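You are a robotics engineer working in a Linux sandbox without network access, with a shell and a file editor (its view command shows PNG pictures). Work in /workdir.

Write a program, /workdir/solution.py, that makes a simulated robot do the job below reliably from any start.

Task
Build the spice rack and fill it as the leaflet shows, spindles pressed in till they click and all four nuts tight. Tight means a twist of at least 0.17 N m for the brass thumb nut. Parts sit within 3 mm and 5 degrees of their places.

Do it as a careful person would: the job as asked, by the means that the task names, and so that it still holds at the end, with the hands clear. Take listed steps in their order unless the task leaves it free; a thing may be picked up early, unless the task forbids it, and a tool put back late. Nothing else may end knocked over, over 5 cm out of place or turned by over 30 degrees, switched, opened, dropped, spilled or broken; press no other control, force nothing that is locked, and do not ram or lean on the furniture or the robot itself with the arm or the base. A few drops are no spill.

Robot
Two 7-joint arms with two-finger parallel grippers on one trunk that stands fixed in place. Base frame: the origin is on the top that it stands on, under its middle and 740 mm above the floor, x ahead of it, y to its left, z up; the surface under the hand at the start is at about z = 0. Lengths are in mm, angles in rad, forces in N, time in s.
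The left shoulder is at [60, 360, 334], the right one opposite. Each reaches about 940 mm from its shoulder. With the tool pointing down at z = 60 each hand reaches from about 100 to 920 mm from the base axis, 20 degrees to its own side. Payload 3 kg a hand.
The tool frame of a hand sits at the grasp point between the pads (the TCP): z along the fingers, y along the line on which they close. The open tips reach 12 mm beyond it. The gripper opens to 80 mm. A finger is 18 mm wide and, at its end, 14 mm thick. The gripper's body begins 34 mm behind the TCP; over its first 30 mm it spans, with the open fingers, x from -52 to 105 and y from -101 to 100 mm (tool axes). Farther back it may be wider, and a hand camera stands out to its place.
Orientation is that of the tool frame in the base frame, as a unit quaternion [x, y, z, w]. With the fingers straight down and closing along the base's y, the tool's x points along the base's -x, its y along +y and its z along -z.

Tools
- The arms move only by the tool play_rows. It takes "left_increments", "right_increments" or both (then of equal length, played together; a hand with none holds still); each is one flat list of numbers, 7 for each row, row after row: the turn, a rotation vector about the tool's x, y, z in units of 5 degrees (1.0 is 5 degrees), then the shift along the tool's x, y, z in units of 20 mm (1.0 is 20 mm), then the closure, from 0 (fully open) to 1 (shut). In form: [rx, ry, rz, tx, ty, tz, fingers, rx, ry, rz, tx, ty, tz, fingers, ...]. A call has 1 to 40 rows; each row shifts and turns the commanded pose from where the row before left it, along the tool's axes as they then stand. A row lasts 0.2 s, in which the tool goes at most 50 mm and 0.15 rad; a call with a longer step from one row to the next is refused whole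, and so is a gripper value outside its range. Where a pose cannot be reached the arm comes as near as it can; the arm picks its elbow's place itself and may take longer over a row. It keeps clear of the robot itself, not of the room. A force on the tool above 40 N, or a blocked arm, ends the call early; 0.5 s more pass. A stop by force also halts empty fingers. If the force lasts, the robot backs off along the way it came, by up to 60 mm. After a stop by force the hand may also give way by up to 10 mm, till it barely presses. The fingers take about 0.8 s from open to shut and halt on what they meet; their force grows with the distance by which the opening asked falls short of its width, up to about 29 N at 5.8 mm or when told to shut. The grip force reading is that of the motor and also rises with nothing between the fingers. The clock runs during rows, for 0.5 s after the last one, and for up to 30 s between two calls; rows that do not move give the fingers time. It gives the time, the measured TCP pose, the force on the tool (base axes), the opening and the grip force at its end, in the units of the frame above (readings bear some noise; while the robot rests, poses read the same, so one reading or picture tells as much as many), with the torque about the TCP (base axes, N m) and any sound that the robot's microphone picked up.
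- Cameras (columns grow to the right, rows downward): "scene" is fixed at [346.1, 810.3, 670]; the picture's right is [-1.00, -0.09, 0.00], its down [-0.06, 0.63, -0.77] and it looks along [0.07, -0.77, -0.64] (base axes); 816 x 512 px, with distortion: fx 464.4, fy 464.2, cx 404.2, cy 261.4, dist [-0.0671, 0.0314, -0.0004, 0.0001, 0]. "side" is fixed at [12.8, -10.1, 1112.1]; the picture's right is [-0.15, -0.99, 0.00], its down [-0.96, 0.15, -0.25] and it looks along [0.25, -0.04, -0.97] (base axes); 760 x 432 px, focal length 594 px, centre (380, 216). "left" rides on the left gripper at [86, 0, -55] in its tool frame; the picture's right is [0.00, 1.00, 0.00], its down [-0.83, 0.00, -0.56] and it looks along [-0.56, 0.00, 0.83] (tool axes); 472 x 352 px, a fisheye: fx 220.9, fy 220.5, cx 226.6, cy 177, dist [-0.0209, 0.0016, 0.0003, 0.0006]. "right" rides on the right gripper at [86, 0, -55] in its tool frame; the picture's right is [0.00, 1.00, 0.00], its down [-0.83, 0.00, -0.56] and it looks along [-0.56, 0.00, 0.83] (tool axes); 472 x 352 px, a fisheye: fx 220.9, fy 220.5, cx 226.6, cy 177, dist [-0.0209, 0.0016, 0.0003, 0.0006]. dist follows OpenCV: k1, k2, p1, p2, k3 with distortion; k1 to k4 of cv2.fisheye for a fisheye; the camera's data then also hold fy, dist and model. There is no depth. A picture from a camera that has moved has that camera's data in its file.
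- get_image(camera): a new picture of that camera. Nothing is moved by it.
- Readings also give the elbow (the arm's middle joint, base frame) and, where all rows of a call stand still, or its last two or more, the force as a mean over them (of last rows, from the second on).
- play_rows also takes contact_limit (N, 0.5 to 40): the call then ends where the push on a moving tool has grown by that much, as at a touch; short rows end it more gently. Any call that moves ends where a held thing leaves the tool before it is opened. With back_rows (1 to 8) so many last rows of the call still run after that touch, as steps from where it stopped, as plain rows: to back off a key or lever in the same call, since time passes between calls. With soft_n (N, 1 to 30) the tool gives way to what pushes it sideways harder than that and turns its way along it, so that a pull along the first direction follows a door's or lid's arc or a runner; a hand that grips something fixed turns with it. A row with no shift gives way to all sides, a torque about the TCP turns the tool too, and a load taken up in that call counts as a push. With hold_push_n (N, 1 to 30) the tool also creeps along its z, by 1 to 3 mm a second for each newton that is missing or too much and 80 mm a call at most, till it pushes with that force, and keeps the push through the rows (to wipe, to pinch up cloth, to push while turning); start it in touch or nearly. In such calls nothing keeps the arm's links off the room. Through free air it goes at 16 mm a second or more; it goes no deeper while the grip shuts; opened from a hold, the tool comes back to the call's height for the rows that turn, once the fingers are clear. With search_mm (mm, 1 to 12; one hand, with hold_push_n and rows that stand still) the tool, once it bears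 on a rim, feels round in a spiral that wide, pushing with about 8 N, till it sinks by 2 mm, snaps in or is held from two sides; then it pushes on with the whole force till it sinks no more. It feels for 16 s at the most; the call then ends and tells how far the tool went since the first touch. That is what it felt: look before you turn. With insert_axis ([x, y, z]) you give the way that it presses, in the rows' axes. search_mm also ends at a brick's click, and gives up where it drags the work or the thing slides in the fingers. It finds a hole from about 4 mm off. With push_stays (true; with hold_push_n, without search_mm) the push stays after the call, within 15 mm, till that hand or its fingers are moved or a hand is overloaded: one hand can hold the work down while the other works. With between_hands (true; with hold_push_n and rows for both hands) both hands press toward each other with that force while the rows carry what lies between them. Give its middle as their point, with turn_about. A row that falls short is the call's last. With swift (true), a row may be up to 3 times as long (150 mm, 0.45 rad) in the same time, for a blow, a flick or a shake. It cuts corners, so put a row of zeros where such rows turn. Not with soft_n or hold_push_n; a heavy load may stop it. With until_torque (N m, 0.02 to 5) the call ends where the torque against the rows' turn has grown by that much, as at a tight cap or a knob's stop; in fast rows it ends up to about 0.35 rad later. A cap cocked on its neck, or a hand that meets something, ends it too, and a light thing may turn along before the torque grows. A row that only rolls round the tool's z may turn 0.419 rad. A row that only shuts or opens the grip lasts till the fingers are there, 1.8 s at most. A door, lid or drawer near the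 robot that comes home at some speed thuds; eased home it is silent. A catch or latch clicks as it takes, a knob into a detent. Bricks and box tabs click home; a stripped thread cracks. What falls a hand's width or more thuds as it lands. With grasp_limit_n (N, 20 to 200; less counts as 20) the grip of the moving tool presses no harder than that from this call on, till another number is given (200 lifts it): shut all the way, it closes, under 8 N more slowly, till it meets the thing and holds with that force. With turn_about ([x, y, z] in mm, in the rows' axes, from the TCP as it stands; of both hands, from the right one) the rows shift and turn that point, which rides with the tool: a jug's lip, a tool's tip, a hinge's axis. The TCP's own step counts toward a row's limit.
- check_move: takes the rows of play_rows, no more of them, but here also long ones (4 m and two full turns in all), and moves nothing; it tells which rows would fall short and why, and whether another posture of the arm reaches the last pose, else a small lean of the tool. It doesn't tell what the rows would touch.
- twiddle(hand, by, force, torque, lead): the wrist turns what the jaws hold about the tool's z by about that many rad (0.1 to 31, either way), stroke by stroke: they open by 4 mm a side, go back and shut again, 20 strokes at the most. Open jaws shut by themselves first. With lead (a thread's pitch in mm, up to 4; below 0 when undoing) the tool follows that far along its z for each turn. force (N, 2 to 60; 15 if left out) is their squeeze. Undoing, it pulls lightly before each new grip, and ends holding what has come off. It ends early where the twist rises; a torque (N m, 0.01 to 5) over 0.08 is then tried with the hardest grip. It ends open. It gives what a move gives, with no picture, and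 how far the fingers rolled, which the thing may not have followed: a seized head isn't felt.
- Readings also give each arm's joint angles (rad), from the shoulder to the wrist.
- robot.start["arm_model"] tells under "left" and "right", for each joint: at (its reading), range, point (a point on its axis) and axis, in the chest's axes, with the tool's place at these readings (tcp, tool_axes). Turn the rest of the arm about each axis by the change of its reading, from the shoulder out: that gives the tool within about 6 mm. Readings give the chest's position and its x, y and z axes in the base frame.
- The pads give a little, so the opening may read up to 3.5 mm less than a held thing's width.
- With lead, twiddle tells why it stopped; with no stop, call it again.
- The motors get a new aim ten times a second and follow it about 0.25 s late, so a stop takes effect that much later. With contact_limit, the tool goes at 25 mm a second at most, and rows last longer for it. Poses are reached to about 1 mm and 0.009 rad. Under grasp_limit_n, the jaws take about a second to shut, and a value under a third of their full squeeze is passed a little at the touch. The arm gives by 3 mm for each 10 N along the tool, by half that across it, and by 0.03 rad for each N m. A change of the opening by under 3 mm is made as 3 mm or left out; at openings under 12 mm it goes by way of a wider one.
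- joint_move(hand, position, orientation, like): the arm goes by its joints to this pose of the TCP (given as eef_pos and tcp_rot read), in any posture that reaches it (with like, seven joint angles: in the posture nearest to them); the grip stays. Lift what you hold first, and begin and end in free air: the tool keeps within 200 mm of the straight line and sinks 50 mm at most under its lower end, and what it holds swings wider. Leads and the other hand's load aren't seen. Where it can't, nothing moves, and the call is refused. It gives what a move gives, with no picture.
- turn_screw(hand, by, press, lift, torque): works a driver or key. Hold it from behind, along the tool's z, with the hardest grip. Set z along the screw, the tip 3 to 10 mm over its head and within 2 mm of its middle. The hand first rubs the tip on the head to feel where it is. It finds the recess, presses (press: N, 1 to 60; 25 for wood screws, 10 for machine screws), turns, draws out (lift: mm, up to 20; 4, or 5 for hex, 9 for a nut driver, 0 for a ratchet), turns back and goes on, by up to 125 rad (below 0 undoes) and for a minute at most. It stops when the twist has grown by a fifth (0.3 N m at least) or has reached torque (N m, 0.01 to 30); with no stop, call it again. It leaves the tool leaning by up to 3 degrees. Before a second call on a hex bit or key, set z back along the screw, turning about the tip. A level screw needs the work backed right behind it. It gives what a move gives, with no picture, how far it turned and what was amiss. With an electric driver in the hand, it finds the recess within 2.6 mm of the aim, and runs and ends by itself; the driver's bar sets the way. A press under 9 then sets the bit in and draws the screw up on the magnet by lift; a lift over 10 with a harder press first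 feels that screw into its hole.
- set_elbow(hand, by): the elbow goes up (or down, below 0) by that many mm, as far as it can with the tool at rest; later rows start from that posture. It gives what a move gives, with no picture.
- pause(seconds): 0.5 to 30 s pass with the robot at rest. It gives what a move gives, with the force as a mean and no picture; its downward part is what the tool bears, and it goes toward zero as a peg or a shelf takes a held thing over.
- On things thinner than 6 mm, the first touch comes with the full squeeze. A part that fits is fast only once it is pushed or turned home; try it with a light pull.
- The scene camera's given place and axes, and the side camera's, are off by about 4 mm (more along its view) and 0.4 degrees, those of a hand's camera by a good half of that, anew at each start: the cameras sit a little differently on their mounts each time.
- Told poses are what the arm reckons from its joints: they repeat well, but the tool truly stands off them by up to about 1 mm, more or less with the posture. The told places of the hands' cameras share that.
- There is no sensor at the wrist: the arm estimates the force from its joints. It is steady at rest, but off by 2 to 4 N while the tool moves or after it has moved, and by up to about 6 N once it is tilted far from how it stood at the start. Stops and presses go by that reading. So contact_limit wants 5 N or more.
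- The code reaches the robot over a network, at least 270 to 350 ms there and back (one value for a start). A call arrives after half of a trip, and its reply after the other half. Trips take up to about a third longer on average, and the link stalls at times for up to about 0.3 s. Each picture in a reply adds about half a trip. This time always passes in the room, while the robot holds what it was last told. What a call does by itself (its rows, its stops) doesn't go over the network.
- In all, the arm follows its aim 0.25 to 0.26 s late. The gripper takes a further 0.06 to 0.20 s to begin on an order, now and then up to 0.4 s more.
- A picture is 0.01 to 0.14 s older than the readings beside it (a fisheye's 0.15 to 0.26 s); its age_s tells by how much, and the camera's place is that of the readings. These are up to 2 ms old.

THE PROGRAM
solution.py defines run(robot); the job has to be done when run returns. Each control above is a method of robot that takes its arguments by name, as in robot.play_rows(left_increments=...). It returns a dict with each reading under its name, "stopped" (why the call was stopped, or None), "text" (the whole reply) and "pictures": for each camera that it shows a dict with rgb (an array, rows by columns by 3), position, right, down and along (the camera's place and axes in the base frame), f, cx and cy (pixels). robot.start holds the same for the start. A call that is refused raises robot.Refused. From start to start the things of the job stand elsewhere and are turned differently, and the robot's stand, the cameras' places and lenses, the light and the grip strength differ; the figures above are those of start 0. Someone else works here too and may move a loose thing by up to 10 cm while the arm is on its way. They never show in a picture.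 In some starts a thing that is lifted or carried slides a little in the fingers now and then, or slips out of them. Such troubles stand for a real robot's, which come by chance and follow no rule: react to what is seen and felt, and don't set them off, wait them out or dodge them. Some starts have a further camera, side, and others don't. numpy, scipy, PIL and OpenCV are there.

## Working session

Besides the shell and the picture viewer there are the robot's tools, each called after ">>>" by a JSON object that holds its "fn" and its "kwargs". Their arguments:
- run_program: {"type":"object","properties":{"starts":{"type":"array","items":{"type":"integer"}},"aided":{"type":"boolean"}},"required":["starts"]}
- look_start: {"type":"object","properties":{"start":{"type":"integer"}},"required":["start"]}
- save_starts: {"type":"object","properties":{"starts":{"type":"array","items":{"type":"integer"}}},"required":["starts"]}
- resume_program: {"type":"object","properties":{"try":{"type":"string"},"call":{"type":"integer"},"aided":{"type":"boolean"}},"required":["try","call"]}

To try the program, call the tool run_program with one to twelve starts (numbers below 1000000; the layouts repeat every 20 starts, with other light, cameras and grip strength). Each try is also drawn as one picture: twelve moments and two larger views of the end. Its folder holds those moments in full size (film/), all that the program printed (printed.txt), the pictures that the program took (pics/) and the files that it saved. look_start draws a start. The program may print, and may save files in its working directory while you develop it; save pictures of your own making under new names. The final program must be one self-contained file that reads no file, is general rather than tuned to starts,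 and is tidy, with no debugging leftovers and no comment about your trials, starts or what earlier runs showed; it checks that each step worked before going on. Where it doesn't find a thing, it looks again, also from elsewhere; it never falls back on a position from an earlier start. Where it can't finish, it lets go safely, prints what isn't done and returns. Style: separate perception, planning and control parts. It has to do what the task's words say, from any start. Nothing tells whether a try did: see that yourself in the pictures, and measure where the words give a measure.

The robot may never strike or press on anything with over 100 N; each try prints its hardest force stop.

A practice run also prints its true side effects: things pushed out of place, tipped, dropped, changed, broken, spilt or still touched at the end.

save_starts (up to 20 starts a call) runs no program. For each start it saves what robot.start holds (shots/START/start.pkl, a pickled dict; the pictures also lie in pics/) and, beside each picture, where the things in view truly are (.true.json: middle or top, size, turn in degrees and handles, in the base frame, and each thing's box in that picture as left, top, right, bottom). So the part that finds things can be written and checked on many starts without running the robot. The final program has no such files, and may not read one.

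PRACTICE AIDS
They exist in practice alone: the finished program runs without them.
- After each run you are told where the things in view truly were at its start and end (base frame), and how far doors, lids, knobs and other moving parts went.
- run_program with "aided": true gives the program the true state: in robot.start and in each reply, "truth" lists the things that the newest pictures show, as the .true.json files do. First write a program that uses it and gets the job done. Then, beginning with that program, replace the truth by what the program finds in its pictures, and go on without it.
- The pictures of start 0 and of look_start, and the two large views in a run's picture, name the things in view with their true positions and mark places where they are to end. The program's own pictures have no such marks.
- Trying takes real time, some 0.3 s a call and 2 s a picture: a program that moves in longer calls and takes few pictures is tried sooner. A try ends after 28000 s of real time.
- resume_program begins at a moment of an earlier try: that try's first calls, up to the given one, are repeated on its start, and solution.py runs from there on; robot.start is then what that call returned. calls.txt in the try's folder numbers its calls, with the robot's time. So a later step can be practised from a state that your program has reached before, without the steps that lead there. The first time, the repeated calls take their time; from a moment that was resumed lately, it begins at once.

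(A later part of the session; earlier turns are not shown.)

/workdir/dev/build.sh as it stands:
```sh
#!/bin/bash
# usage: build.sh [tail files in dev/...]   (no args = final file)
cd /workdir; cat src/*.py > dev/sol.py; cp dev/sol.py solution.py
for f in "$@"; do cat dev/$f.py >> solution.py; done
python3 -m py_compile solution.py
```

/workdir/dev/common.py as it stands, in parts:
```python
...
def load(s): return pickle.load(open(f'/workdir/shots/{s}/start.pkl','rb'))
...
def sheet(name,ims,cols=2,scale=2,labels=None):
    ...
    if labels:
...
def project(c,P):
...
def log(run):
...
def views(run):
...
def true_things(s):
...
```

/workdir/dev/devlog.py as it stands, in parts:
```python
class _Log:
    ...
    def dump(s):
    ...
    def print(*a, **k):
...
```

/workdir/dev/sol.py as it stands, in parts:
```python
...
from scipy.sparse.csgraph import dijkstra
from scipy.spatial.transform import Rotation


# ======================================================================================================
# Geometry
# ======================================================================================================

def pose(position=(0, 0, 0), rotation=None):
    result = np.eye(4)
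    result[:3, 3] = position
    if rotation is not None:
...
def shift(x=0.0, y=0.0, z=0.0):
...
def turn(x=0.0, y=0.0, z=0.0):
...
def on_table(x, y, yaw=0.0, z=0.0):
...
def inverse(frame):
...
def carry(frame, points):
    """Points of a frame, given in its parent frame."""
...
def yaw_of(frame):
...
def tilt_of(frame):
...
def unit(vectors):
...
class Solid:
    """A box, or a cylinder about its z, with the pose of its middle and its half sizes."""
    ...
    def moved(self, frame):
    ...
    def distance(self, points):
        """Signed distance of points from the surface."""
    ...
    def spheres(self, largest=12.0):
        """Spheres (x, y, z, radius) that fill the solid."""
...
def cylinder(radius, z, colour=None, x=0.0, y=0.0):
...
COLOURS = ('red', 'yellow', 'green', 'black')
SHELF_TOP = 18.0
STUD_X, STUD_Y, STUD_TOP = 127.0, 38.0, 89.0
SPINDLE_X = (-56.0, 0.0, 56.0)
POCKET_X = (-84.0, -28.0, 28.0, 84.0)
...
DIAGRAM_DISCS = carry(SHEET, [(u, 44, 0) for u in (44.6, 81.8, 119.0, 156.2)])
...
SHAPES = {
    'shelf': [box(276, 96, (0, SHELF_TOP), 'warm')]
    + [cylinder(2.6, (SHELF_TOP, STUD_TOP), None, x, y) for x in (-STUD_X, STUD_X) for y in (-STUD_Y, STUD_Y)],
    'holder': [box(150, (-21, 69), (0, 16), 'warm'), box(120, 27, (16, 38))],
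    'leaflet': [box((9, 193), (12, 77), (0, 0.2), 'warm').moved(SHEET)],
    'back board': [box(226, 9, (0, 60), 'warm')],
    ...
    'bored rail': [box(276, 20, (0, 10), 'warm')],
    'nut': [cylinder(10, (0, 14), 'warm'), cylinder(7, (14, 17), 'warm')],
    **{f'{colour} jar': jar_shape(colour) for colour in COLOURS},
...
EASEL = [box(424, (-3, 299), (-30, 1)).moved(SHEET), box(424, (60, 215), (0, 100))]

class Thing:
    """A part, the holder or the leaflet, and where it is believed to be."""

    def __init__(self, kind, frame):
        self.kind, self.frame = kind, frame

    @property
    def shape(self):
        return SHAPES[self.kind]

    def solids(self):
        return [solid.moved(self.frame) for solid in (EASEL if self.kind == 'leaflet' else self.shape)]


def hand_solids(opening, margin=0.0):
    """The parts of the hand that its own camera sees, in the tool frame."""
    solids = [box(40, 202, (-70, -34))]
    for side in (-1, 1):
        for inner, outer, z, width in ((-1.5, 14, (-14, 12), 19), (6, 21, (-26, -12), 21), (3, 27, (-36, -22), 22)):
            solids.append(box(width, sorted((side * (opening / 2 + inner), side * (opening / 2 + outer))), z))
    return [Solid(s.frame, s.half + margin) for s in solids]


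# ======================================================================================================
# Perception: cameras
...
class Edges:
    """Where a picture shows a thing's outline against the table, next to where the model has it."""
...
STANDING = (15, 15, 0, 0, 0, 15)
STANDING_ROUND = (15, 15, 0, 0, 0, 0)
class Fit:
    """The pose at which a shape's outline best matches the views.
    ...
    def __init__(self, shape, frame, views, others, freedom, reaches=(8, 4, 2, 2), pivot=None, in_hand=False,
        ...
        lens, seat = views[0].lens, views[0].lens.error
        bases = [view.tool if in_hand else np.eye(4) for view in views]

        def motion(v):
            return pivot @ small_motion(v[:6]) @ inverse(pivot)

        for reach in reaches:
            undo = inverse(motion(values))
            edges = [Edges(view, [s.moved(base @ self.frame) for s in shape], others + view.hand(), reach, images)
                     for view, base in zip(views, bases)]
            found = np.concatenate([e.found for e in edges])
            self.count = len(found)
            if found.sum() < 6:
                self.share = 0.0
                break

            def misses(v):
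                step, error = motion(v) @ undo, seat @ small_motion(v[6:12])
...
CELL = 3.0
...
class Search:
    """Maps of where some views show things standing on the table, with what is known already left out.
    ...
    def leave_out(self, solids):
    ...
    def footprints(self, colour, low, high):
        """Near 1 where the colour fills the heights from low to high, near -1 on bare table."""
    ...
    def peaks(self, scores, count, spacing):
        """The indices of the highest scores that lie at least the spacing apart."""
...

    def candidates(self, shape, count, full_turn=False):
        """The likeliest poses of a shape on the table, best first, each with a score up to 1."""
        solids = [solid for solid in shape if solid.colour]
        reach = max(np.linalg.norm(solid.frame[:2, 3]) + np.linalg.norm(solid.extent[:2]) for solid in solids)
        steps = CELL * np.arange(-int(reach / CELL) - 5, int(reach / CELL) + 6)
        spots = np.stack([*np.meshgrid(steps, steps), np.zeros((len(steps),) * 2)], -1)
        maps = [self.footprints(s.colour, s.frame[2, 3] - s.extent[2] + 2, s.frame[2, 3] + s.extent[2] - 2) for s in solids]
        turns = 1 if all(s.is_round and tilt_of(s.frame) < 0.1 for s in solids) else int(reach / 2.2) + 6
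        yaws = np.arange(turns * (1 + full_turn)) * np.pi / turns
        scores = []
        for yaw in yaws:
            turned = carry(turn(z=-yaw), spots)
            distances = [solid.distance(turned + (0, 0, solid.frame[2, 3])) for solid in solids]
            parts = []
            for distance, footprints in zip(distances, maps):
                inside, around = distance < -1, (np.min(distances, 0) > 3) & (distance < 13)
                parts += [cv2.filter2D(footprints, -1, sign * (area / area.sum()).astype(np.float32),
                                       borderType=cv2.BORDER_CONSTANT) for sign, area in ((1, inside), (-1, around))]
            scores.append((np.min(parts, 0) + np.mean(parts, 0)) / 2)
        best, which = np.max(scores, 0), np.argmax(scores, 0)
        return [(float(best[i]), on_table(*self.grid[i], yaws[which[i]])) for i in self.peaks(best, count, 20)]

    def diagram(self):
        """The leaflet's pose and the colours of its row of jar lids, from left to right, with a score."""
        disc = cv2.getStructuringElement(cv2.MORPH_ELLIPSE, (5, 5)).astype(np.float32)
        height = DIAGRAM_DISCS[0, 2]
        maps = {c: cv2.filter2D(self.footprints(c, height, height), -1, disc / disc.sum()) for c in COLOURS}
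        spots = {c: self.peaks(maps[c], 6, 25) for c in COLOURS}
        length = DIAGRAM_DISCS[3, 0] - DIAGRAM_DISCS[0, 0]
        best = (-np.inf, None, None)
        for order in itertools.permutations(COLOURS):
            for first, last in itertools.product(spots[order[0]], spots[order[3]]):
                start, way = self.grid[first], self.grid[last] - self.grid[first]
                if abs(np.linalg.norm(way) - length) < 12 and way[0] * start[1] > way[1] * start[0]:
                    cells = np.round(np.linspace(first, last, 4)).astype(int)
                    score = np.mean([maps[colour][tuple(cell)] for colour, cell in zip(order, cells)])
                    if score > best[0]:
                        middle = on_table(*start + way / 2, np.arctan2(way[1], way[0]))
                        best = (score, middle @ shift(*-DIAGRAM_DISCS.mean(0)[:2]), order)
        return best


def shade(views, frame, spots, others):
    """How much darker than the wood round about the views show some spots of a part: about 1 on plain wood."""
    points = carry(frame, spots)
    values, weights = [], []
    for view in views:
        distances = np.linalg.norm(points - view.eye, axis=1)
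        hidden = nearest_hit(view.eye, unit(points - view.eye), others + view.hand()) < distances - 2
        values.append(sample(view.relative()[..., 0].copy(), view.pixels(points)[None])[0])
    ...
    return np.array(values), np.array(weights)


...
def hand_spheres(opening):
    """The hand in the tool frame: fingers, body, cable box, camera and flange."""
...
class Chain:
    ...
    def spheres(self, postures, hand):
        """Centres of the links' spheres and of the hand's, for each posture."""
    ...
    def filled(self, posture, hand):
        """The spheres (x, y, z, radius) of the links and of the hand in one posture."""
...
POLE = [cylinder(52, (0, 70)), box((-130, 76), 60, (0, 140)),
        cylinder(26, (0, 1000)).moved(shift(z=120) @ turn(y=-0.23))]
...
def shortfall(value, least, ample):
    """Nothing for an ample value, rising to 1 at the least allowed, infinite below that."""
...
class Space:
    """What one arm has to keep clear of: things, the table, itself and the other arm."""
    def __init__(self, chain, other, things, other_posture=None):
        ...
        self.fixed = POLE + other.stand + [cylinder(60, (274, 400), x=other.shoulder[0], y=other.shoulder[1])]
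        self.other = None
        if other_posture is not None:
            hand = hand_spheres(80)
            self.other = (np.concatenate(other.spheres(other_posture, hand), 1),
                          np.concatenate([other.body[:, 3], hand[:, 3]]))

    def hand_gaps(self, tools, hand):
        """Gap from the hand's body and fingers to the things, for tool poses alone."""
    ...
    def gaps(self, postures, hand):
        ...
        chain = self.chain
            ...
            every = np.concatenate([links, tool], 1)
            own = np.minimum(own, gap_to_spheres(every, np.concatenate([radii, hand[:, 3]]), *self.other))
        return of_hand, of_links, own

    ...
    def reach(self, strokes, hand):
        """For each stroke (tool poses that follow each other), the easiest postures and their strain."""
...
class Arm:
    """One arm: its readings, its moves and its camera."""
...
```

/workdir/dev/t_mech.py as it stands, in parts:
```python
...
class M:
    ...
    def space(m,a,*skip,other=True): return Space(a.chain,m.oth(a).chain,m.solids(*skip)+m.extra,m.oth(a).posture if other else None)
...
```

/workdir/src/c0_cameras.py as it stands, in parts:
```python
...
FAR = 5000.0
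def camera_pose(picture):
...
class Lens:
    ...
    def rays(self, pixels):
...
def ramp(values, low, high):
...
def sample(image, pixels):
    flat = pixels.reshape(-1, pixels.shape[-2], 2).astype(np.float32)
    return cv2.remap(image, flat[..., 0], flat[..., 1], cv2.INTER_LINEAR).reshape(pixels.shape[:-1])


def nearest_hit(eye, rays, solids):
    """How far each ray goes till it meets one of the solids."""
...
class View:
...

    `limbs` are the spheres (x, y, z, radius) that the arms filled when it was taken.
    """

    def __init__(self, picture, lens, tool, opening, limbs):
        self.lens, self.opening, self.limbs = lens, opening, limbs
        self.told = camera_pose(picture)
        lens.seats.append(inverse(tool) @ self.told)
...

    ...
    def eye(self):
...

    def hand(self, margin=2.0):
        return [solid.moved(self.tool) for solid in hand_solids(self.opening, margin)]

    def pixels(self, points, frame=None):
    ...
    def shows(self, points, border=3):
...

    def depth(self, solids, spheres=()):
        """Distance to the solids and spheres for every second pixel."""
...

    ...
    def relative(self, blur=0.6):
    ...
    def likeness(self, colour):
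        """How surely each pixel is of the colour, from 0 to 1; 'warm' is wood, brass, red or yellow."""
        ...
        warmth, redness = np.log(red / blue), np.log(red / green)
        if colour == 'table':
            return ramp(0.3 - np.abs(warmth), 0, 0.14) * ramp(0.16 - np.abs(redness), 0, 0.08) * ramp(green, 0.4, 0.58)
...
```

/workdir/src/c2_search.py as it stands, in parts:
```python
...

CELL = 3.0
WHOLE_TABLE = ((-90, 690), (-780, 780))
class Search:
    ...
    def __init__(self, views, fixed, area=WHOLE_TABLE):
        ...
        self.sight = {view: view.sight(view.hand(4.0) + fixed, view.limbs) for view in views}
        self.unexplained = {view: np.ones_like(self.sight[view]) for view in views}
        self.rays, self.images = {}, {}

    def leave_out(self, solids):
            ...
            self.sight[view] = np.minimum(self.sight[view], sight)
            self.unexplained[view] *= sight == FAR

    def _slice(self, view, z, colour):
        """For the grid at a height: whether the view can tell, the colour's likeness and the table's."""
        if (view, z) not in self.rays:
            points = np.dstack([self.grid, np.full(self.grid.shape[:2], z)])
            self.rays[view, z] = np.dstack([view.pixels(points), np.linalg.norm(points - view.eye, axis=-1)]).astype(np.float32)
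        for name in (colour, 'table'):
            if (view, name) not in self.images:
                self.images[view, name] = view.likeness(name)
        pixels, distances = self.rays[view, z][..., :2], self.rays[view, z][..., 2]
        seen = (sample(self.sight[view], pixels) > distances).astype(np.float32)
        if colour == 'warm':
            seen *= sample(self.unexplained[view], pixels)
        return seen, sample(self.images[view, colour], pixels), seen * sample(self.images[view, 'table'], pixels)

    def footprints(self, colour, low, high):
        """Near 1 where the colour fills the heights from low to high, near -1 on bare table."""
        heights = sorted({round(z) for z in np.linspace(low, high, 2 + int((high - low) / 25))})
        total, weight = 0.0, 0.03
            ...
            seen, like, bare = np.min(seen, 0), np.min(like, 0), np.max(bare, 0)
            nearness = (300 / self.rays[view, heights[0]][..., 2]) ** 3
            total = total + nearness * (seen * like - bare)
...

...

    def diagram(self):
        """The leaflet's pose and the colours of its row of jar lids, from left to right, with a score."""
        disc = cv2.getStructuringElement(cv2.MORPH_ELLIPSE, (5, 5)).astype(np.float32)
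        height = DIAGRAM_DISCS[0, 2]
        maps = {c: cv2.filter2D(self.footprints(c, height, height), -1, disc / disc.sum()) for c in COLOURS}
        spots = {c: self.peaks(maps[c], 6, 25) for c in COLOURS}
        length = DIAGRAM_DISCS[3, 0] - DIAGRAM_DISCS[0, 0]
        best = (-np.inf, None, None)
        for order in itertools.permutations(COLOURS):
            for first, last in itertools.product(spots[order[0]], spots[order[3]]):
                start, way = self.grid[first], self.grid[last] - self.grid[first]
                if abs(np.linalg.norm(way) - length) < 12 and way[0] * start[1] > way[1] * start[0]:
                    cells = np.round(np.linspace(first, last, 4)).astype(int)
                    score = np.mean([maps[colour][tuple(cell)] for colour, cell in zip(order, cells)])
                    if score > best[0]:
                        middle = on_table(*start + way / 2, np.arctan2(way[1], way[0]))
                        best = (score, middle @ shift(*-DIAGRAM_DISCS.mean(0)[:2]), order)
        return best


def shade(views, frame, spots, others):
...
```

View /workdir/dev/o.png

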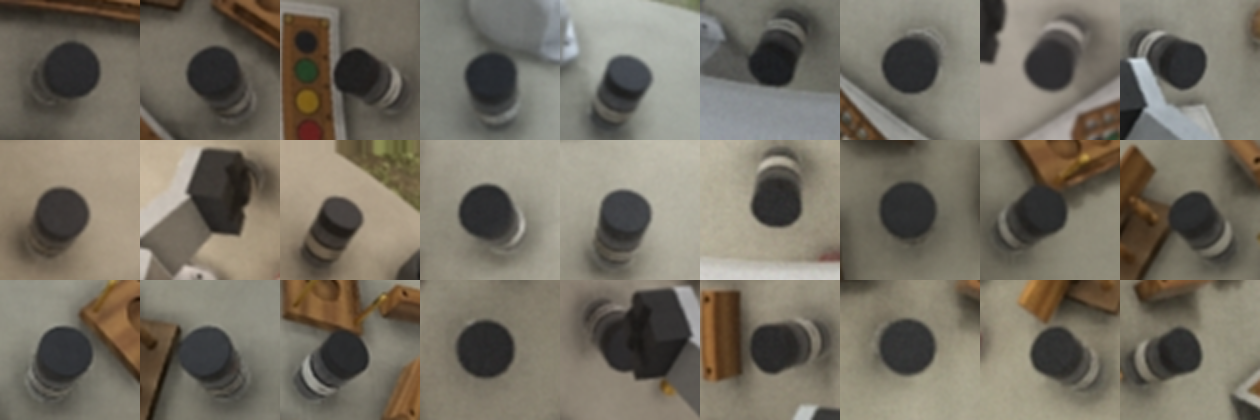

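```bash
cd /workdir; python3 - <<'E'
s=open('src/c0_cameras.py').read()
old=s[s.index("        if colour == 'table':"):]
new='''        dark = ramp(0.56 - np.maximum(red, green) + np.clip(-warmth, 0, 0.2), 0, 0.14)
        if colour == 'table':
            return ramp(0.3 - np.abs(warmth), 0, 0.14) * ramp(0.16 - np.abs(redness), 0, 0.08) * (1 - dark)
        if colour == 'warm':
            return cv2.morphologyEx(ramp(warmth, 0.25, 0.55) * ramp(redness, 0.0, 0.08), cv2.MORPH_CLOSE, np.ones((3, 3)))
        if colour == 'red':
            return ramp(redness, 0.35, 0.6) * ramp(redness - 0.65 * warmth, 0, 0.15)
        if colour == 'yellow':
            return ramp(warmth, 0.5, 0.85) * ramp(0.3 * warmth - redness, 0, 0.08) * ramp(redness, -0.1, 0)
        if colour == 'green':
            return ramp(-redness, 0.2, 0.38) * ramp(-warmth, -0.2, 0)
        return dark * ramp(0.15 - warmth, 0, 0.15) * ramp(redness, -0.35, -0.2)
'''
s=s.replace(old,new)
open('src/c0_cameras.py','w').write(s)
s=open('src/e_planning.py').read()
s=s.replace('''        self.other = None
        if other_posture is not None:
            hand = hand_spheres(80)
            self.other = (np.concatenate(other.spheres(other_posture, hand), 1),
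                          np.concatenate([other.body[:, 3], hand[:, 3]]))
''','''        self.other = None if other_posture is None else other.filled(other_posture, hand_spheres(80))
''')
s=s.replace('''np.concatenate([radii, hand[:, 3]]), *self.other))''','''np.concatenate([radii, hand[:, 3]]),
                                                 self.other[None, :, :3], self.other[:, 3]))''')
open('src/e_planning.py','w').write(s)
E
cat > src/f_grasps.py <<'E'


# ======================================================================================================
# Planning: grasps
# ======================================================================================================

DOWN = turn(y=np.pi)
CEILING = 108.0


def raised(frame, height):
    return shift(z=height) @ frame


class Hold:
    """How a kind of part is held: the TCP's height on it, the jaws' reading, and the freedom that is left.

    `turns` counts the turns about z that leave the part as it is, and `offsets` maps places along the
    part to how unwelcome they are.
    """

    def __init__(self, height, width, turns, offsets, most_tilt):
        self.height, self.width, self.turns = height, width, turns
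        tilts = [t for t in np.linspace(-0.72, 0.72, 13) if abs(t) <= most_tilt + 0.01]
        self.grasps = np.array([shift(x, 0, max(height, 1.5 + 12 * np.cos(t) + 9 * abs(np.sin(t)))) @ DOWN @ turn(y=t)
                                for x in offsets for t in tilts])
        self.costs = np.array([cost + 2.5 * abs(t) for cost in offsets.values() for t in tilts])

    @property
    def wide(self):
        return self.width + 18

    @property
    def loose(self):
        return self.width + 13


RAIL_HOLD = Hold(13.5, 19.3, 2, {-50: 0, -28: 0.8, 0: 0.8, 28: 0.8, 50: 0.9}, 0.48)
HOLDS = {
    'back board': Hold(50, 8.6, 2, {-28: 0, 0: 0.4, 28: 0.6, -50: 0.6, 50: 1.0}, 0.48),
    'spindle': Hold(54, 12.8, 24, {0: 0}, 0.6),
    'end board': Hold(44, 21.6, 2, {0: 0, -16: 0.5, 16: 0.5}, 0.6),
    'grooved rail': RAIL_HOLD,
    'bored rail': RAIL_HOLD,
    'nut': Hold(14, 21.0, 24, {0: 0}, 0.6),
    **{f'{colour} jar': Hold(85, 43.5, 24, {0: 0}, 0.6) for colour in COLOURS},
}


class Access:
    """For each grasp of a part at one place: the easiest way for an arm to get there from above."""

    def __init__(self, space, hold, frame, opening, wanted=None):
        hand = hand_spheres(opening)
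        turns = np.array([turn(z=2 * np.pi * i / hold.turns) for i in range(hold.turns)])
        frames = np.broadcast_to(frame @ turns, (len(hold.grasps), hold.turns, 4, 4))
        tools = frames @ hold.grasps[:, None]
        costs = 2 * shortfall(space.hand_gaps(tools.reshape(-1, 4, 4), hand), 1.5, 8).reshape(tools.shape[:2])
        if wanted is not None:
            costs[~wanted] = np.inf
        self.lift = max(CEILING - frame[2, 3], 25)
        postures = np.zeros(costs.shape + (2, 7))
        free = np.isfinite(costs)
        if free.any():
            postures[free], strains = space.reach(np.stack([raised(tools[free], self.lift), tools[free]], 1), hand)
            costs[free] += strains
        best = np.arange(len(costs)), costs.argmin(1)
        self.costs, self.frames, self.postures = costs[best], frames[best], postures[best]
E
dev/build.sh; cd dev; cat > feas.py <<'E'
from common import *
import sol,sys,time
from sol import *
import os
LF=json.load(open('leaflets.json')) if os.path.exists('leaflets.json') else {}
def setup(n):
    st=load(n)
    class R: start=st
    A={h:Arm(R,h,dict(st)) for h in('left','right')}; A['left'].other=A['right']; A['right'].other=A['left']
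    T=true_things(n)
    if str(n) in LF: T.append(Thing('leaflet',on_table(*LF[str(n)])))
    return A,T
if __name__=='__main__':
  for n in map(int,sys.argv[1:]):
    A,T=setup(n); S=[t for t in T if t.kind=='shelf'][0].frame; t0=time.time()
    steps=[('back board',shift(0,38,12))]+[('spindle',shift(x,-38,8)) for x in SPINDLE_X]+[('end board',shift(x,0,18)@turn(z=np.pi/2)) for x in(127,-127)]+[('grooved rail',shift(0,38,68)),('bored rail',shift(0,-38,68))]+[('nut',shift(x,y,78)) for x in(127,-127) for y in(38,-38)]+[(c+' jar',shift(x,0,10)) for c,x in zip(COLOURS,POCKET_X)]
    done=[]; out=[]
    for k,seat in steps:
        h=HOLDS[k]; C=[t for t in T if t.kind==k and t not in done]; best=(np.inf,); info=[]
        so=[s for t in T for s in t.solids()]
        for a in A.values():
            sp=Space(a.chain,a.other.chain,so+Thing(k,S@seat).solids()); P=Access(sp,h,S@seat,h.loose); sp=Space(a.chain,a.other.chain,so)
            pc=P.costs+h.costs
            if k=='nut': pc=np.where(h.costs==0,pc,np.inf)
            info.append('%s put %.1f'%(a.name[0],pc.min()))
            for t in C:
                G=Access(sp,h,t.frame,h.wide); c=G.costs+pc; i=c.argmin(); info.append('%.1f'%(G.costs+h.costs).min())
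                if c[i]<best[0]: best=(c[i],a.name[0],t,i)
        if not np.isfinite(best[0]):
            out.append(f'{k[:5]}!({" ".join(info)})' if C else ''); t=C[0] if C else Thing(k,S)
            if not C: T.append(t)
        else: t=best[2]; out.append(f'{k[:2]}{best[1]}{best[0]:.1f}')
        t.frame=S@seat; done.append(t)
    print(n,' '.join(out),'%.0fs'%(time.time()-t0),flush=True)
E
cat > lf.py <<'E'
# leaflet poses from the fixed cameras of the saved starts (offline planning tests only)
from common import *
import sol
from sol import *
class Fixed(View):
    def __init__(s,p):
        s.p=p; s.rgb=p['rgb']; s.told=camera_pose(p); s.limbs=[]
        g=np.stack(np.meshgrid(np.arange(100,500,10),np.arange(-350,350,10),[0]),-1).reshape(-1,3); u=project(p,g).astype(int).clip(0,np.array(s.rgb.shape[1::-1])-1)
        s.table_colour=np.median(s.rgb[u[:,1],u[:,0]],0)
    frame=property(lambda s:s.told)
    def pixels(s,P,f=None): return project(s.p,P)
    def hand(s,m=0): return []
    def sight(s,*a): return np.full(s.rgb.shape[:2],FAR,np.float32)
out={}
for n in range(20):
    st=load(n); best=(-9,)
    for c in('scene','side'):
        if c in st['pictures']:
            r=Search([Fixed(st['pictures'][c])],[],((350,650),(-600,500))).diagram()
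            if r[0]>best[0]: best=r
    if best[1] is not None: out[n]=[*best[1][:2,3],yaw_of(best[1])]; print(n,'%.2f'%best[0],''.join(c[0] for c in best[2]),np.round(out[n][:2]),round(np.degrees(out[n][2])),end='; ')
json.dump(out,open('leaflets.json','w'))
E
python3 lf.py
```

```text
0 0.35 rygb [522.  34.] -93; 1 0.02 bryg [ 347. -184.] -60; 2 0.36 rygb [550. 133.] -90; 3 0.13 rbyg [516.  -2.] -88; 4 0.04 rbyg [ 398. -404.] -103; 5 0.11 rygb [ 402. -246.] -68; 6 0.34 rygb [496. 195.] -90; 7 0.36 rygb [549.  58.] -93; 8 0.07 bryg [ 328. -396.] -70; 9 0.13 yrgb [456. 101.] -61; 10 0.06 byrg [642.  63.] -109; 11 0.35 rygb [494. 113.] -92; 12 0.12 yrbg [591.  82.] -106; 13 0.02 yrgb [427.  67.] -40; 14 0.12 rbyg [513.  95.] -78; 15 0.39 rygb [562. 143.] -86; 16 0.12 rybg [ 516. -144.] -82; 17 0.17 ygrb [ 538. -267.] -68; 18 0.34 rygb [504. 166.] -88; 19 0.36 rygb [562. 201.] -87; 
```

```bash
cd /workdir; python3 - <<'E'
s=open('src/b_parts.py').read()
old=s[s.index("class Thing:"):s.index("def hand_solids")]
new='''class Thing:
    """A part, the holder or the leaflet, and its place: on the table, or in the frame of what supports it."""

    def __init__(self, kind, place=None, support=None):
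        self.kind, self.place, self.support = kind, place, support
        self.missing = place is None

    @property
    def frame(self):
        return self.place if self.support is None else self.support.frame @ self.place

    @property
    def root(self):
        return self.support or self

    @property
    def shape(self):
        return SHAPES[self.kind]

    def solids(self):
        return [solid.moved(self.frame) for solid in (EASEL if self.kind == 'leaflet' else self.shape)]


'''
s=s.replace(old,new)
s=s.replace("""'nut': [cylinder(10, (0, 14), 'warm'), cylinder(7, (14, 17), 'warm')],""","""'nut': [cylinder(10.5, (0, 14), 'warm'), cylinder(7, (14, 17), 'warm')],""")
open('src/b_parts.py','w').write(s)

s=open('src/c0_cameras.py').read()
s=s.replace('''    `limbs` are the spheres (x, y, z, radius) that the arms filled when it was taken.
''','''    `limbs` are the spheres (x, y, z, radius) that the arms filled when it was taken, and `load` is the
    shape of what the hand held, in the tool frame.
''')
s=s.replace('''opening, limbs):
        self.lens, self.opening, self.limbs = lens, opening, limbs
''','''opening, limbs, load=()):
        self.lens, self.opening, self.limbs, self.load = lens, opening, limbs, load
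''')
s=s.replace('''    def hand(self, margin=2.0):
        return [solid.moved(self.tool) for solid in hand_solids(self.opening, margin)]
''','''    def hand(self, margin=2.0, loaded=True):
        solids = hand_solids(self.opening) + list(self.load if loaded else ())
        return [solid.grown(margin).moved(self.tool) for solid in solids]
''')
s=s.replace('''    def depth(self, solids, spheres=()):''','''    def sees(self, points, solids):
        """Which points are in the picture with none of the solids, and no part of the hand, before them."""
        ranges = np.linalg.norm(points - self.eye, axis=-1)
        return self.shows(points) & (nearest_hit(self.eye, unit(points - self.eye), solids + self.hand()) > ranges - 2)

    def depth(self, solids, spheres=()):''')
open('src/c0_cameras.py','w').write(s)
s=open('src/b_parts.py').read()
s=s.replace("def hand_solids(opening, margin=0.0):","def hand_solids(opening):").replace("    return [Solid(s.frame, s.half + margin) for s in solids]","    return solids")
open('src/b_parts.py','w').write(s)
s=open('src/a_geometry.py').read()
s=s.replace('''    @property
    def extent''','''    def grown(self, margin):
        return Solid(self.frame, self.half + margin, self.is_round, self.colour)

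    @property
    def extent''')
open('src/a_geometry.py','w').write(s)
s=open('src/c1_fit.py').read()
s=s.replace('''            edges = [Edges(view, [s.moved(base @ self.frame) for s in shape], others + view.hand(), reach, images)
                     for view, base in zip(views, bases)]''','''            edges = [Edges(view, [s.moved(base @ self.frame) for s in shape], others + view.hand(loaded=not in_hand),
                           reach, images) for view, base in zip(views, bases)]''')
open('src/c1_fit.py','w').write(s)

s=open('src/c2_search.py').read()
old=s[s.index("    def candidates"):s.index("    def diagram")]
new='''    def candidates(self, shape, count, full_turn=False):
        """The likeliest poses of a shape on the table, best first, each with a score up to 1."""
        solids = [solid for solid in shape if solid.colour and solid.extent[0] * solid.extent[1] > 70]
        spans = [(s.frame[2, 3] - s.extent[2] + 2, s.frame[2, 3] + s.extent[2] - 2) for s in solids]
        maps = [self.footprints(solid.colour, *span) for solid, span in zip(solids, spans)]
        ground = self.footprints(solids[0].colour, 2, np.max(spans))
        reach = max(np.linalg.norm(solid.frame[:2, 3]) + np.linalg.norm(solid.extent[:2]) for solid in solids)
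        steps = CELL * np.arange(-int(reach / CELL) - 5, int(reach / CELL) + 6)
        spots = np.stack([*np.meshgrid(steps, steps), np.zeros((len(steps),) * 2)], -1)
        turns = 1 if all(s.is_round and tilt_of(s.frame) < 0.1 for s in solids) else int(reach / 2.2) + 6
        yaws = np.arange(turns * (1 + full_turn)) * np.pi / turns

        def mean_over(area, values):
            return cv2.filter2D(values, -1, (area / area.sum()).astype(np.float32), borderType=cv2.BORDER_CONSTANT)

        scores = []
        for yaw in yaws:
            turned = carry(turn(z=-yaw), spots)
            distances = [solid.distance(turned + (0, 0, solid.frame[2, 3])) for solid in solids]
            inside = np.mean([mean_over(distance < -1, values) for distance, values in zip(distances, maps)], 0)
            around = -mean_over(np.abs(np.min(distances, 0) - 8) < 5, ground)
            scores.append(np.minimum(inside, (inside + 2 * around) / 3))
        best, which = np.max(scores, 0), np.argmax(scores, 0)
        return [(float(best[i]), on_table(*self.grid[i], yaws[which[i]])) for i in self.peaks(best, count, 20)]

'''
s=s.replace(old,new)
old=s[s.index("def shade"):]
new='''def darkness(views, frame, spots, plain_spots, others):
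    """By how much some spots of a part look darker than others that pair with them, as a logarithm."""
    total, weight = 0.0, 1e-30
    points = carry(frame, [spots, plain_spots])
    for view in views:
        ranges = np.linalg.norm(points[0] - view.eye, axis=-1)
        weights = view.sees(points, others).all(0) * ((view.eye[2] - points[0, :, 2]) / ranges ** 2) ** 4
        values = np.log(sample(view.relative()[..., 0].copy(), view.pixels(points)) + 0.05)
        total, weight = total + weights @ (values[1] - values[0]), weight + weights.sum()
    return total / weight


def bare_share(views, solid, others):
    """The share of a solid's top in whose place the views show bare table."""
    spans = np.maximum(solid.half[:2] * (0.7 if solid.is_round else 1) - 4, 0)
    grid = np.meshgrid(*(np.linspace(-span, span, int(span / 6) + 2) for span in spans), solid.half[2] - 3)
    points = carry(solid.frame, np.stack(grid, -1).reshape(-1, 3))
    total, weight = 0.0, 0.2
    for view in views:
        seen = view.sees(points, others) * np.minimum(250 / np.linalg.norm(points - view.eye, axis=1), 1) ** 3
        if seen.any():
            total += (seen * sample(view.likeness('table'), view.pixels(points)[None])[0]).mean()
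            weight += seen.mean()
    return total / weight


class Bench:
    """What is believed about the things on the table, kept up to date from views."""

    def __init__(self, fixed):
        self.fixed, self.jar_order = fixed, None
        self.leaflet, self.shelf, self.holder = Thing('leaflet'), Thing('shelf'), Thing('holder')
        self.things = [self.leaflet, *(Thing(f'{colour} jar') for colour in COLOURS), self.shelf, self.holder,
                       Thing('back board', shift(z=16), self.holder),
                       *(Thing('spindle', shift(x, 48, 6), self.holder) for x in (-50, 0, 50)),
                       *map(Thing, ['grooved rail', 'bored rail'] + 2 * ['end board'] + 4 * ['nut'])]

    def of(self, kind):
        return [thing for thing in self.things if thing.kind == kind]

    def missing(self):
        return [thing for thing in self.things if thing.missing]

    def solids(self, *without):
        """The solids of all things in known places, but for some things and what they support."""
        return [solid for thing in self.things if not thing.root.missing and thing not in without
                and thing.root not in without for solid in thing.solids()]

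    def outline(self, thing):
        """The shape of a thing together with what it supports."""
        return thing.shape + [s.moved(part.place) for part in self.things if part.support is thing for s in part.shape]

    def fit(self, thing, frame, views, reaches=(8, 4, 2, 2), **options):
        freedom = STANDING_ROUND if thing.shape[0].is_round else STANDING
        return Fit(self.outline(thing), frame, views, self.fixed + self.solids(thing), freedom, reaches, **options)

    def take_stock(self, views):
        """Searches the whole table for the missing things."""
        search = Search(views, self.fixed)
        search.leave_out(self.solids())
        for thing in self.missing():
            if thing is self.leaflet:
                score, frame, self.jar_order = search.diagram()
                if score > 0.45:
                    thing.place, thing.missing = self.fit(thing, frame, views).frame, False
            else:
                self._spot(thing, search, (4, 2, 2))
            if not thing.missing:
                search.leave_out([s for part in self.things if part.root is thing for s in part.solids()])

    def _spot(self, thing, search, reaches):
        """Takes the best of the places that a search offers for a thing, if it is good enough."""
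        best, before = 0.75, thing.place
        offers = search.candidates(self.outline(thing), 3, thing is self.holder)
        for score, frame in offers:
            if score > max(0.35, offers[0][0] - 0.15):
                if before is not None and thing is not self.holder and (inverse(before) @ frame)[0, 0] < 0:
                    frame = frame @ turn(z=np.pi)
                fit = self.fit(thing, frame, search.views, reaches)
                merit = score + 0.6 * fit.share
                if before is not None:
                    merit += 0.15 * (np.linalg.norm(frame[:2, 3] - before[:2, 3]) < 15)
                note(f'  spot {thing.kind} {score:.2f} {fit.share:.2f} {np.round(fit.frame[:2, 3])}', 3)
                if merit > best:
                    best, thing.place, thing.missing = merit, fit.frame, False

    def tell_apart(self, views):
        """Settles on which side of the shelf the groove lies, and which rail is the bored one."""
        side = [(x, STUD_Y, SHELF_TOP) for x in (-100, -84, -28, 28, 84, 100)]
        groove = darkness(views, self.shelf.frame, side, np.multiply(side, (1, -1, 1)), self.fixed + self.solids(self.shelf))
        if groove < 0:
            self.shelf.place = self.shelf.place @ turn(z=np.pi)
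        rails = sorted(self.of('grooved rail') + self.of('bored rail'), key=lambda rail: self.holes(rail, views))
        rails[0].kind, rails[1].kind = 'grooved rail', 'bored rail'
        note(f'groove {groove:.2f} holes {[round(self.holes(r, views), 2) for r in rails]}', 2)

    def holes(self, rail, views):
        """How plainly a rail shows the three holes of the bored one."""
        spots = [(x, 0, 10) for x in SPINDLE_X]
        return darkness(views, rail.frame, spots, np.add(spots, (20, 0, 0)), self.fixed + self.solids(rail))

    def follow_up(self, views, target):
        """Finds the target anew near its place, and any thing that the views show to have been moved."""
        for thing in self.things:
            if thing.support is None and not thing.missing and thing is not self.leaflet:
                others = self.fixed + self.solids(thing)
                thing.missing = thing is target or bare_share(views, thing.solids()[0], others) > 0.25
        for thing in sorted(self.missing(), key=lambda thing: thing is not target):
            reach = 130 + np.linalg.norm(thing.shape[0].half[:2])
            search = Search(views, self.fixed, [(middle - reach, middle + reach) for middle in thing.place[:2, 3]])
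            search.leave_out(self.solids())
            self._spot(thing, search, (8, 4, 2, 2))
'''
s=s.replace(old,new)
open('src/c2_search.py','w').write(s)
s=open('src/a_geometry.py').read()
s=s.replace('''import Rotation

''','''import Rotation

LEVEL = 1


def note(text, level=1):
    if level <= LEVEL:
        print(text)

''',1)
open('src/a_geometry.py','w').write(s)
E
dev/build.sh; cd dev; cat > s2.py <<'E'
from common import *
import sol,sys,time
from sol import *
sol.LEVEL=2
LF=json.load(open('leaflets.json')); LF={k:v for k,v in LF.items() if int(k) in (0,1,2,4,5,6,7,8,9,11,12,15,18,19)}
for run in sys.argv[1:]:
  V0,A,st=views(run); V=[v for v in V0 if v.eye[2]>300]; n=int(run.split('start')[1]); T=true_things(n)
  t=time.time(); B=Bench(POLE+A['left'].chain.stand+A['right'].chain.stand); B.take_stock(V)
  print(run,B.jar_order and ''.join(c[0] for c in B.jar_order),[t.kind for t in B.missing()],'%.0fs'%(time.time()-t),end=' ')
  LF[str(n)]=[*B.leaflet.frame[:2,3],yaw_of(B.leaflet.frame)]
  for h in A:
    vs=[v for v in V0 if v.name==h and v.eye[2]<300]
    if len(vs)>2: B.shelf.place=B.fit(B.shelf,B.shelf.frame,vs,(10,6,3,2,2),calibrate=True).frame
  for t in B.things:
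    if t.support is None and t is not B.shelf and not t.missing: t.place=B.fit(t,t.frame,V,(3,2)).frame
  B.tell_apart(V0); out=[]
  for t in B.things[1:]:
    if t.missing: continue
    x=min([x for x in T if x.kind==t.kind],key=lambda x:np.linalg.norm(x.frame[:2,3]-t.frame[:2,3])); d=np.degrees(yaw_of(inverse(x.frame)@t.frame))
    if t.kind not in('shelf','holder'): d=(d+90)%180-90
    out.append('%s %.0f'%(t.kind[:2],np.linalg.norm(x.frame[:2,3]-t.frame[:2,3]))+('' if t.shape[0].is_round else '/%.0f'%d))
  print('  ',', '.join(out))
json.dump(LF,open('leaflets.json','w'))
E
python3 s2.py 006_start{1,4,5,6,7,8,9,12} 005_start0
```

```text
006_start1 rygb [] 29s groove -0.81 holes [np.float64(0.02), np.float64(0.59)]
   re 2, ye 2, gr 4, bl 2, sh 1/-0, ho 2/0, ba 2/0, sp 3, sp 3, sp 3, gr 1/-1, bo 1/-0, en 1/-0, en 2/-0, nu 1, nu 0, nu 146, nu 1
006_start4 rygb [] 34s groove -0.79 holes [np.float64(0.02), np.float64(0.75)]
   re 1, ye 0, gr 1, bl 1, sh 1/-1, ho 0/0, ba 0/0, sp 0, sp 1, sp 1, bo 0/0, gr 1/0, en 1/-1, en 1/-0, nu 1, nu 1, nu 258, nu 1
006_start5 rygb [] 35s groove 0.66 holes [np.float64(0.02), np.float64(0.46)]
   re 1, ye 0, gr 1, bl 1, sh 0/1, ho 1/-0, ba 1/-0, sp 0, sp 1, sp 1, gr 1/-1, bo 0/-0, en 1/-0, en 1/-0, nu 216, nu 0, nu 0, nu 1
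006_start6 yrbg ['leaflet'] 30s Traceback (most recent call last):
  File "/workdir/dev/s2.py", line 10, in <module>
    LF[str(n)]=[*B.leaflet.frame[:2,3],yaw_of(B.leaflet.frame)]
                 ~~~~~~~~~~~~~~~^^^^^^
TypeError: 'NoneType' object is not subscriptable
```

```bash
cd /workdir/dev; cat > s3.py <<'E'
from common import *
import sol,sys,time
from sol import *
LF=json.load(open('leaflets.json'))
for run in sys.argv[1:]:
  V,A,st=views(run); V=[v for v in V if v.eye[2]>300]; n=int(run.split('start')[1])
  P=carry(on_table(*LF[str(n)]),DIAGRAM_DISCS)
  vs=sorted([v for v in V if v.sees(P,[]).all()],key=lambda v:np.linalg.norm(v.eye-P[1]))[:3]; ims=[]
  for v in vs:
    U=np.round(v.pixels(P)).astype(int); R=v.relative()
    print(n,[[round(float(x),2) for x in R[u[1],u[0]]] for u in U],[round(float(v.likeness(c)[u[1],u[0]]),2) for u,c in zip(U,COLOURS)],[round(float(v.likeness('table')[u[1],u[0]]),2) for u,c in zip(U,COLOURS)])
    ims.append(cv2.getRectSubPix(v.rgb,(110,110),tuple(map(float,U.mean(0)))))
sheet('o.png',ims,9,3)
E
python3 s3.py 006_start6; python3 - <<'E'
import cProfile,pstats,sys
sys.path.insert(0,'/workdir/dev')
from common import *
from sol import *
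V0,A,st=views('006_start5'); V=[v for v in V0 if v.eye[2]>300]
B=Bench(POLE+A['left'].chain.stand+A['right'].chain.stand)
cProfile.run('B.take_stock(V)','/tmp/p'); pstats.Stats('/tmp/p').sort_stats('cumtime').print_stats(16)
print(cv2.getNumThreads())
E
```

```text
6 [[0.84, 0.33, 0.32], [1.06, 0.86, 0.28], [0.37, 0.58, 0.41], [0.42, 0.34, 0.31]] [1.0, 1.0, 1.0, 0.0] [0.0, 0.0, 0.0, 0.0]
6 [[0.77, 0.35, 0.33], [1.04, 0.86, 0.37], [0.37, 0.6, 0.43], [0.31, 0.29, 0.31]] [1.0, 1.0, 1.0, 0.98] [0.0, 0.0, 0.0, 0.0]
6 [[0.79, 0.3, 0.3], [0.99, 0.79, 0.27], [0.35, 0.54, 0.38], [0.29, 0.28, 0.3]] [1.0, 1.0, 1.0, 1.0] [0.0, 0.0, 0.0, 0.0]
Sat Dec 26 18:00:55 2026    /tmp/p

         2700116 function calls (2699876 primitive calls) in 37.748 seconds

   Ordered by: cumulative time
   List reduced from 260 to 16 due to restriction <16>

   ncalls  tottime  percall  cumtime  percall filename:lineno(function)
        1    0.000    0.000   37.748   37.748 {built-in method builtins.exec}
        1    0.014    0.014   37.748   37.748 <string>:1(<module>)
        1    0.001    0.001   37.734   37.734 /workdir/dev/sol.py:682(take_stock)
       14    0.012    0.001   35.818    2.558 /workdir/dev/sol.py:696(_spot)
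       14    0.464    0.033   29.851    2.132 /workdir/dev/sol.py:581(candidates)
       33    0.706    0.021   15.566    0.472 /workdir/dev/sol.py:561(footprints)
     1150    0.012    0.000   14.345    0.012 /workdir/dev/sol.py:566(<genexpr>)
      820    1.237    0.002   14.333    0.017 /workdir/dev/sol.py:547(_slice)
      886    0.055    0.000   12.776    0.014 /workdir/dev/sol.py:593(mean_over)
      890   12.664    0.014   12.664    0.014 {filter2D}
     3725    0.107    0.000    7.384    0.002 /workdir/dev/sol.py:259(sample)
       26    0.003    0.000    6.050    0.233 /workdir/dev/sol.py:678(fit)
       26    0.061    0.002    6.041    0.232 /workdir/dev/sol.py:472(__init__)
      790    0.166    0.000    5.437    0.007 /workdir/dev/sol.py:408(__init__)
     3725    4.120    0.001    4.120    0.001 {remap}
    15833    3.647    0.000    3.647    0.000 {method 'astype' of 'numpy.ndarray' objects}


2
```

View /workdir/dev/o.png

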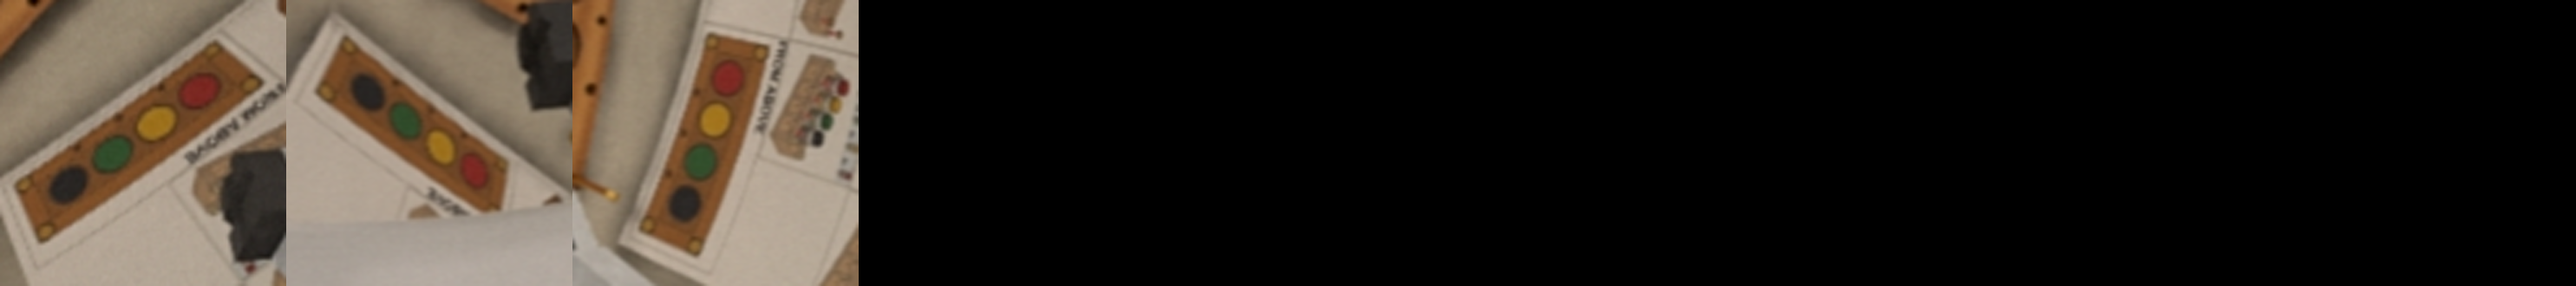

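```bash
cd /workdir; python3 - <<'E'
s=open('src/c2_search.py').read()
s=s.replace("CELL = 3.0","CELL = 4.0")
old=s[s.index("    def _slice"):s.index("    def footprints")]
new='''    def _slice(self, view, z, colour):
        """For the grid at a height: whether the view can tell, the colour's likeness and the table's."""
        if (view, z) not in self.rays:
            points = np.dstack([self.grid, np.full(self.grid.shape[:2], z)])
            pixels = np.clip(np.round(view.pixels(points)), 0, view.lens.size - 1)
            self.rays[view, z] = ((pixels[..., 1] * view.lens.size[0] + pixels[..., 0]).astype(np.int32),
                                  np.linalg.norm(points - view.eye, axis=-1).astype(np.int16))
        for name in (colour, 'table'):
            if (view, name) not in self.images:
                self.images[view, name] = view.likeness(name)
        pixels, distances = self.rays[view, z]
        seen = self.sight[view].take(pixels) > distances
        if colour == 'warm':
            seen &= self.unexplained[view].take(pixels)
        return seen, self.images[view, colour].take(pixels), seen * self.images[view, 'table'].take(pixels)

'''
s=s.replace(old,new)
s=s.replace("np.ones_like(self.sight[view])","np.ones_like(self.sight[view], bool)").replace("self.unexplained[view] *= sight == FAR","self.unexplained[view] &= sight == FAR")
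s=s.replace("nearness = (300 / self.rays[view, heights[0]][..., 2]) ** 3","nearness = np.float32(300) / self.rays[view, heights[0]][1]\n            nearness *= nearness * nearness")
old=s[s.index("    def diagram"):s.index("def darkness")]
new='''    def diagram(self):
        """A score, the leaflet's pose, and the colours of its row of jar lids from left to right."""
        height, pitch = DIAGRAM_DISCS[0, 2], DIAGRAM_DISCS[1, 0] - DIAGRAM_DISCS[0, 0]
        maps = {colour: cv2.GaussianBlur(self.footprints(colour, height, height), (0, 0), 1.2) for colour in COLOURS}
        best = (-np.inf, None, None)
        for red, green in itertools.product(*(self.peaks(maps[colour], 8, 25) for colour in ('red', 'green'))):
            for order in itertools.permutations(COLOURS):
                step = (self.grid[green] - self.grid[red]) / (order.index('green') - order.index('red'))
                row = self.grid[red] + np.outer(np.arange(4) - order.index('red'), step)
                facing = step[0] * row[0, 1] > step[1] * row[0, 0]
                if facing and abs(np.linalg.norm(step) - pitch) < 7:
                    cells = (row - self.grid[0, 0]) / CELL
                    score = np.mean([sample(maps[colour], cell[None, None])[0, 0] for colour, cell in zip(order, cells)])
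                    if score > best[0]:
                        middle = on_table(*row.mean(0), np.arctan2(step[1], step[0]))
                        best = (score, middle @ shift(*-DIAGRAM_DISCS.mean(0)[:2]), order)
        return best


'''
s=s.replace(old,new)
s=s.replace("inside = np.mean([mean_over(distance < -1, values)","inside = np.mean([mean_over(distance < -1.5, values)")
s=s.replace("{[round(self.holes(r, views), 2) for r in rails]}","{np.round([self.holes(r, views) for r in rails], 2)}")
s=s.replace("                if score > 0.45:","                note(f'leaflet {score:.2f} {self.jar_order}', 2)\n                if score > 0.45:")
open('src/c2_search.py','w').write(s)
s=open('src/c0_cameras.py').read()
s=s.replace("flat = pixels.reshape(-1, pixels.shape[-2], 2).astype(np.float32)\n    return cv2.remap(image, flat[..., 0], flat[..., 1], cv2.INTER_LINEAR)","flat = pixels.reshape(-1, pixels.shape[-2], 2).astype(np.float32)\n    return cv2.remap(image, flat, None, cv2.INTER_LINEAR)")
open('src/c0_cameras.py','w').write(s)
E
dev/build.sh; cd dev; python3 s2.py 006_start{1,6,7,8,9,12,4,5} 005_start0; python3 feas.py 0 1 2 4 5 6 7 8 9 11 12 15 18 19 3 10 13 14 16 17
```

```text
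leaflet 0.78 ('red', 'yellow', 'green', 'black')
006_start1 rygb [] 14s groove -0.81 holes [0.02 0.59]
   re 2, ye 2, gr 4, bl 2, sh 1/-0, ho 2/0, ba 2/0, sp 3, sp 3, sp 2, gr 1/-1, bo 1/-0, en 1/-0, en 2/-0, nu 1, nu 0, nu 1, nu 146
leaflet 0.73 ('red', 'yellow', 'green', 'black')
006_start6 rygb [] 13s groove 0.68 holes [-0.    0.61]
   re 1, ye 0, gr 1, bl 2, sh 1/-0, ho 2/-1, ba 2/-1, sp 2, sp 2, sp 2, bo 2/0, gr 1/0, en 1/0, en 1/-0, nu 1, nu 114, nu 1, nu 1
leaflet 0.78 ('red', 'yellow', 'green', 'black')
006_start7 rygb [] 12s groove -0.69 holes [-0.01  0.56]
   re 1, ye 5, gr 1, bl 1, sh 0/-0, ho 1/-0, ba 1/-0, sp 1, sp 1, sp 1, bo 4/0, gr 5/0, en 1/1, en 5/-3, nu 84, nu 4, nu 5, nu 2
leaflet 0.84 ('red', 'yellow', 'green', 'black')
006_start8 rygb [] 11s groove -0.77 holes [-0.02  0.53]
   re 1, ye 1, gr 1, bl 1, sh 1/0, ho 0/-0, ba 0/-0, sp 0, sp 0, sp 1, gr 1/0, bo 1/0, en 1/-0, en 2/0, nu 1, nu 296, nu 2, nu 2
leaflet 0.84 ('red', 'yellow', 'green', 'black')
006_start9 rygb [] 11s groove -0.77 holes [-0.03  0.47]
   re 4, ye 0, gr 4, bl 4, sh 0/-0, ho 4/-0, ba 4/-0, sp 4, sp 4, sp 4, bo 1/-1, gr 1/-1, en 3/1, en 6/-0, nu 1, nu 3, nu 187, nu 3
leaflet 0.85 ('red', 'yellow', 'green', 'black')
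006_start12 rygb [] 12s groove -0.73 holes [0.01 0.64]
   re 1, ye 0, gr 1, bl 1, sh 0/0, ho 0/0, ba 0/0, sp 0, sp 0, sp 0, gr 1/0, bo 1/0, en 1/-0, en 1/0, nu 2, nu 73, nu 0, nu 1
leaflet 0.81 ('red', 'yellow', 'green', 'black')
006_start4 rygb [] 12s groove -0.79 holes [0.02 0.75]
   re 1, ye 0, gr 1, bl 1, sh 1/-1, ho 0/0, ba 0/0, sp 0, sp 0, sp 1, bo 0/0, gr 1/0, en 1/-1, en 1/-0, nu 1, nu 258, nu 1, nu 1
leaflet 0.88 ('red', 'yellow', 'green', 'black')
006_start5 rygb [] 12s groove 0.66 holes [0.02 0.46]
   re 1, ye 0, gr 1, bl 1, sh 0/1, ho 1/-0, ba 1/-0, sp 0, sp 1, sp 1, gr 1/-1, bo 0/-0, en 1/-0, en 1/-0, nu 216, nu 0, nu 0, nu 1
leaflet 0.85 ('red', 'yellow', 'green', 'black')
005_start0 rygb [] 11s groove -0.69 holes [-0.02  0.8 ]
   re 1, ye 1, gr 0, bl 0, sh 1/0, ho 0/-0, ba 0/-0, sp 0, sp 0, sp 1, bo 1/0, gr 1/-0, en 0/0, en 0/0, nu 1, nu 1, nu 1, nu 98Traceback (most recent call last):
  File "/workdir/dev/feas.py", line 33, in <module>
    t.frame=S@seat; done.append(t)
    ^^^^^^^
AttributeError: property 'frame' of 'Thing' object has no setter
```

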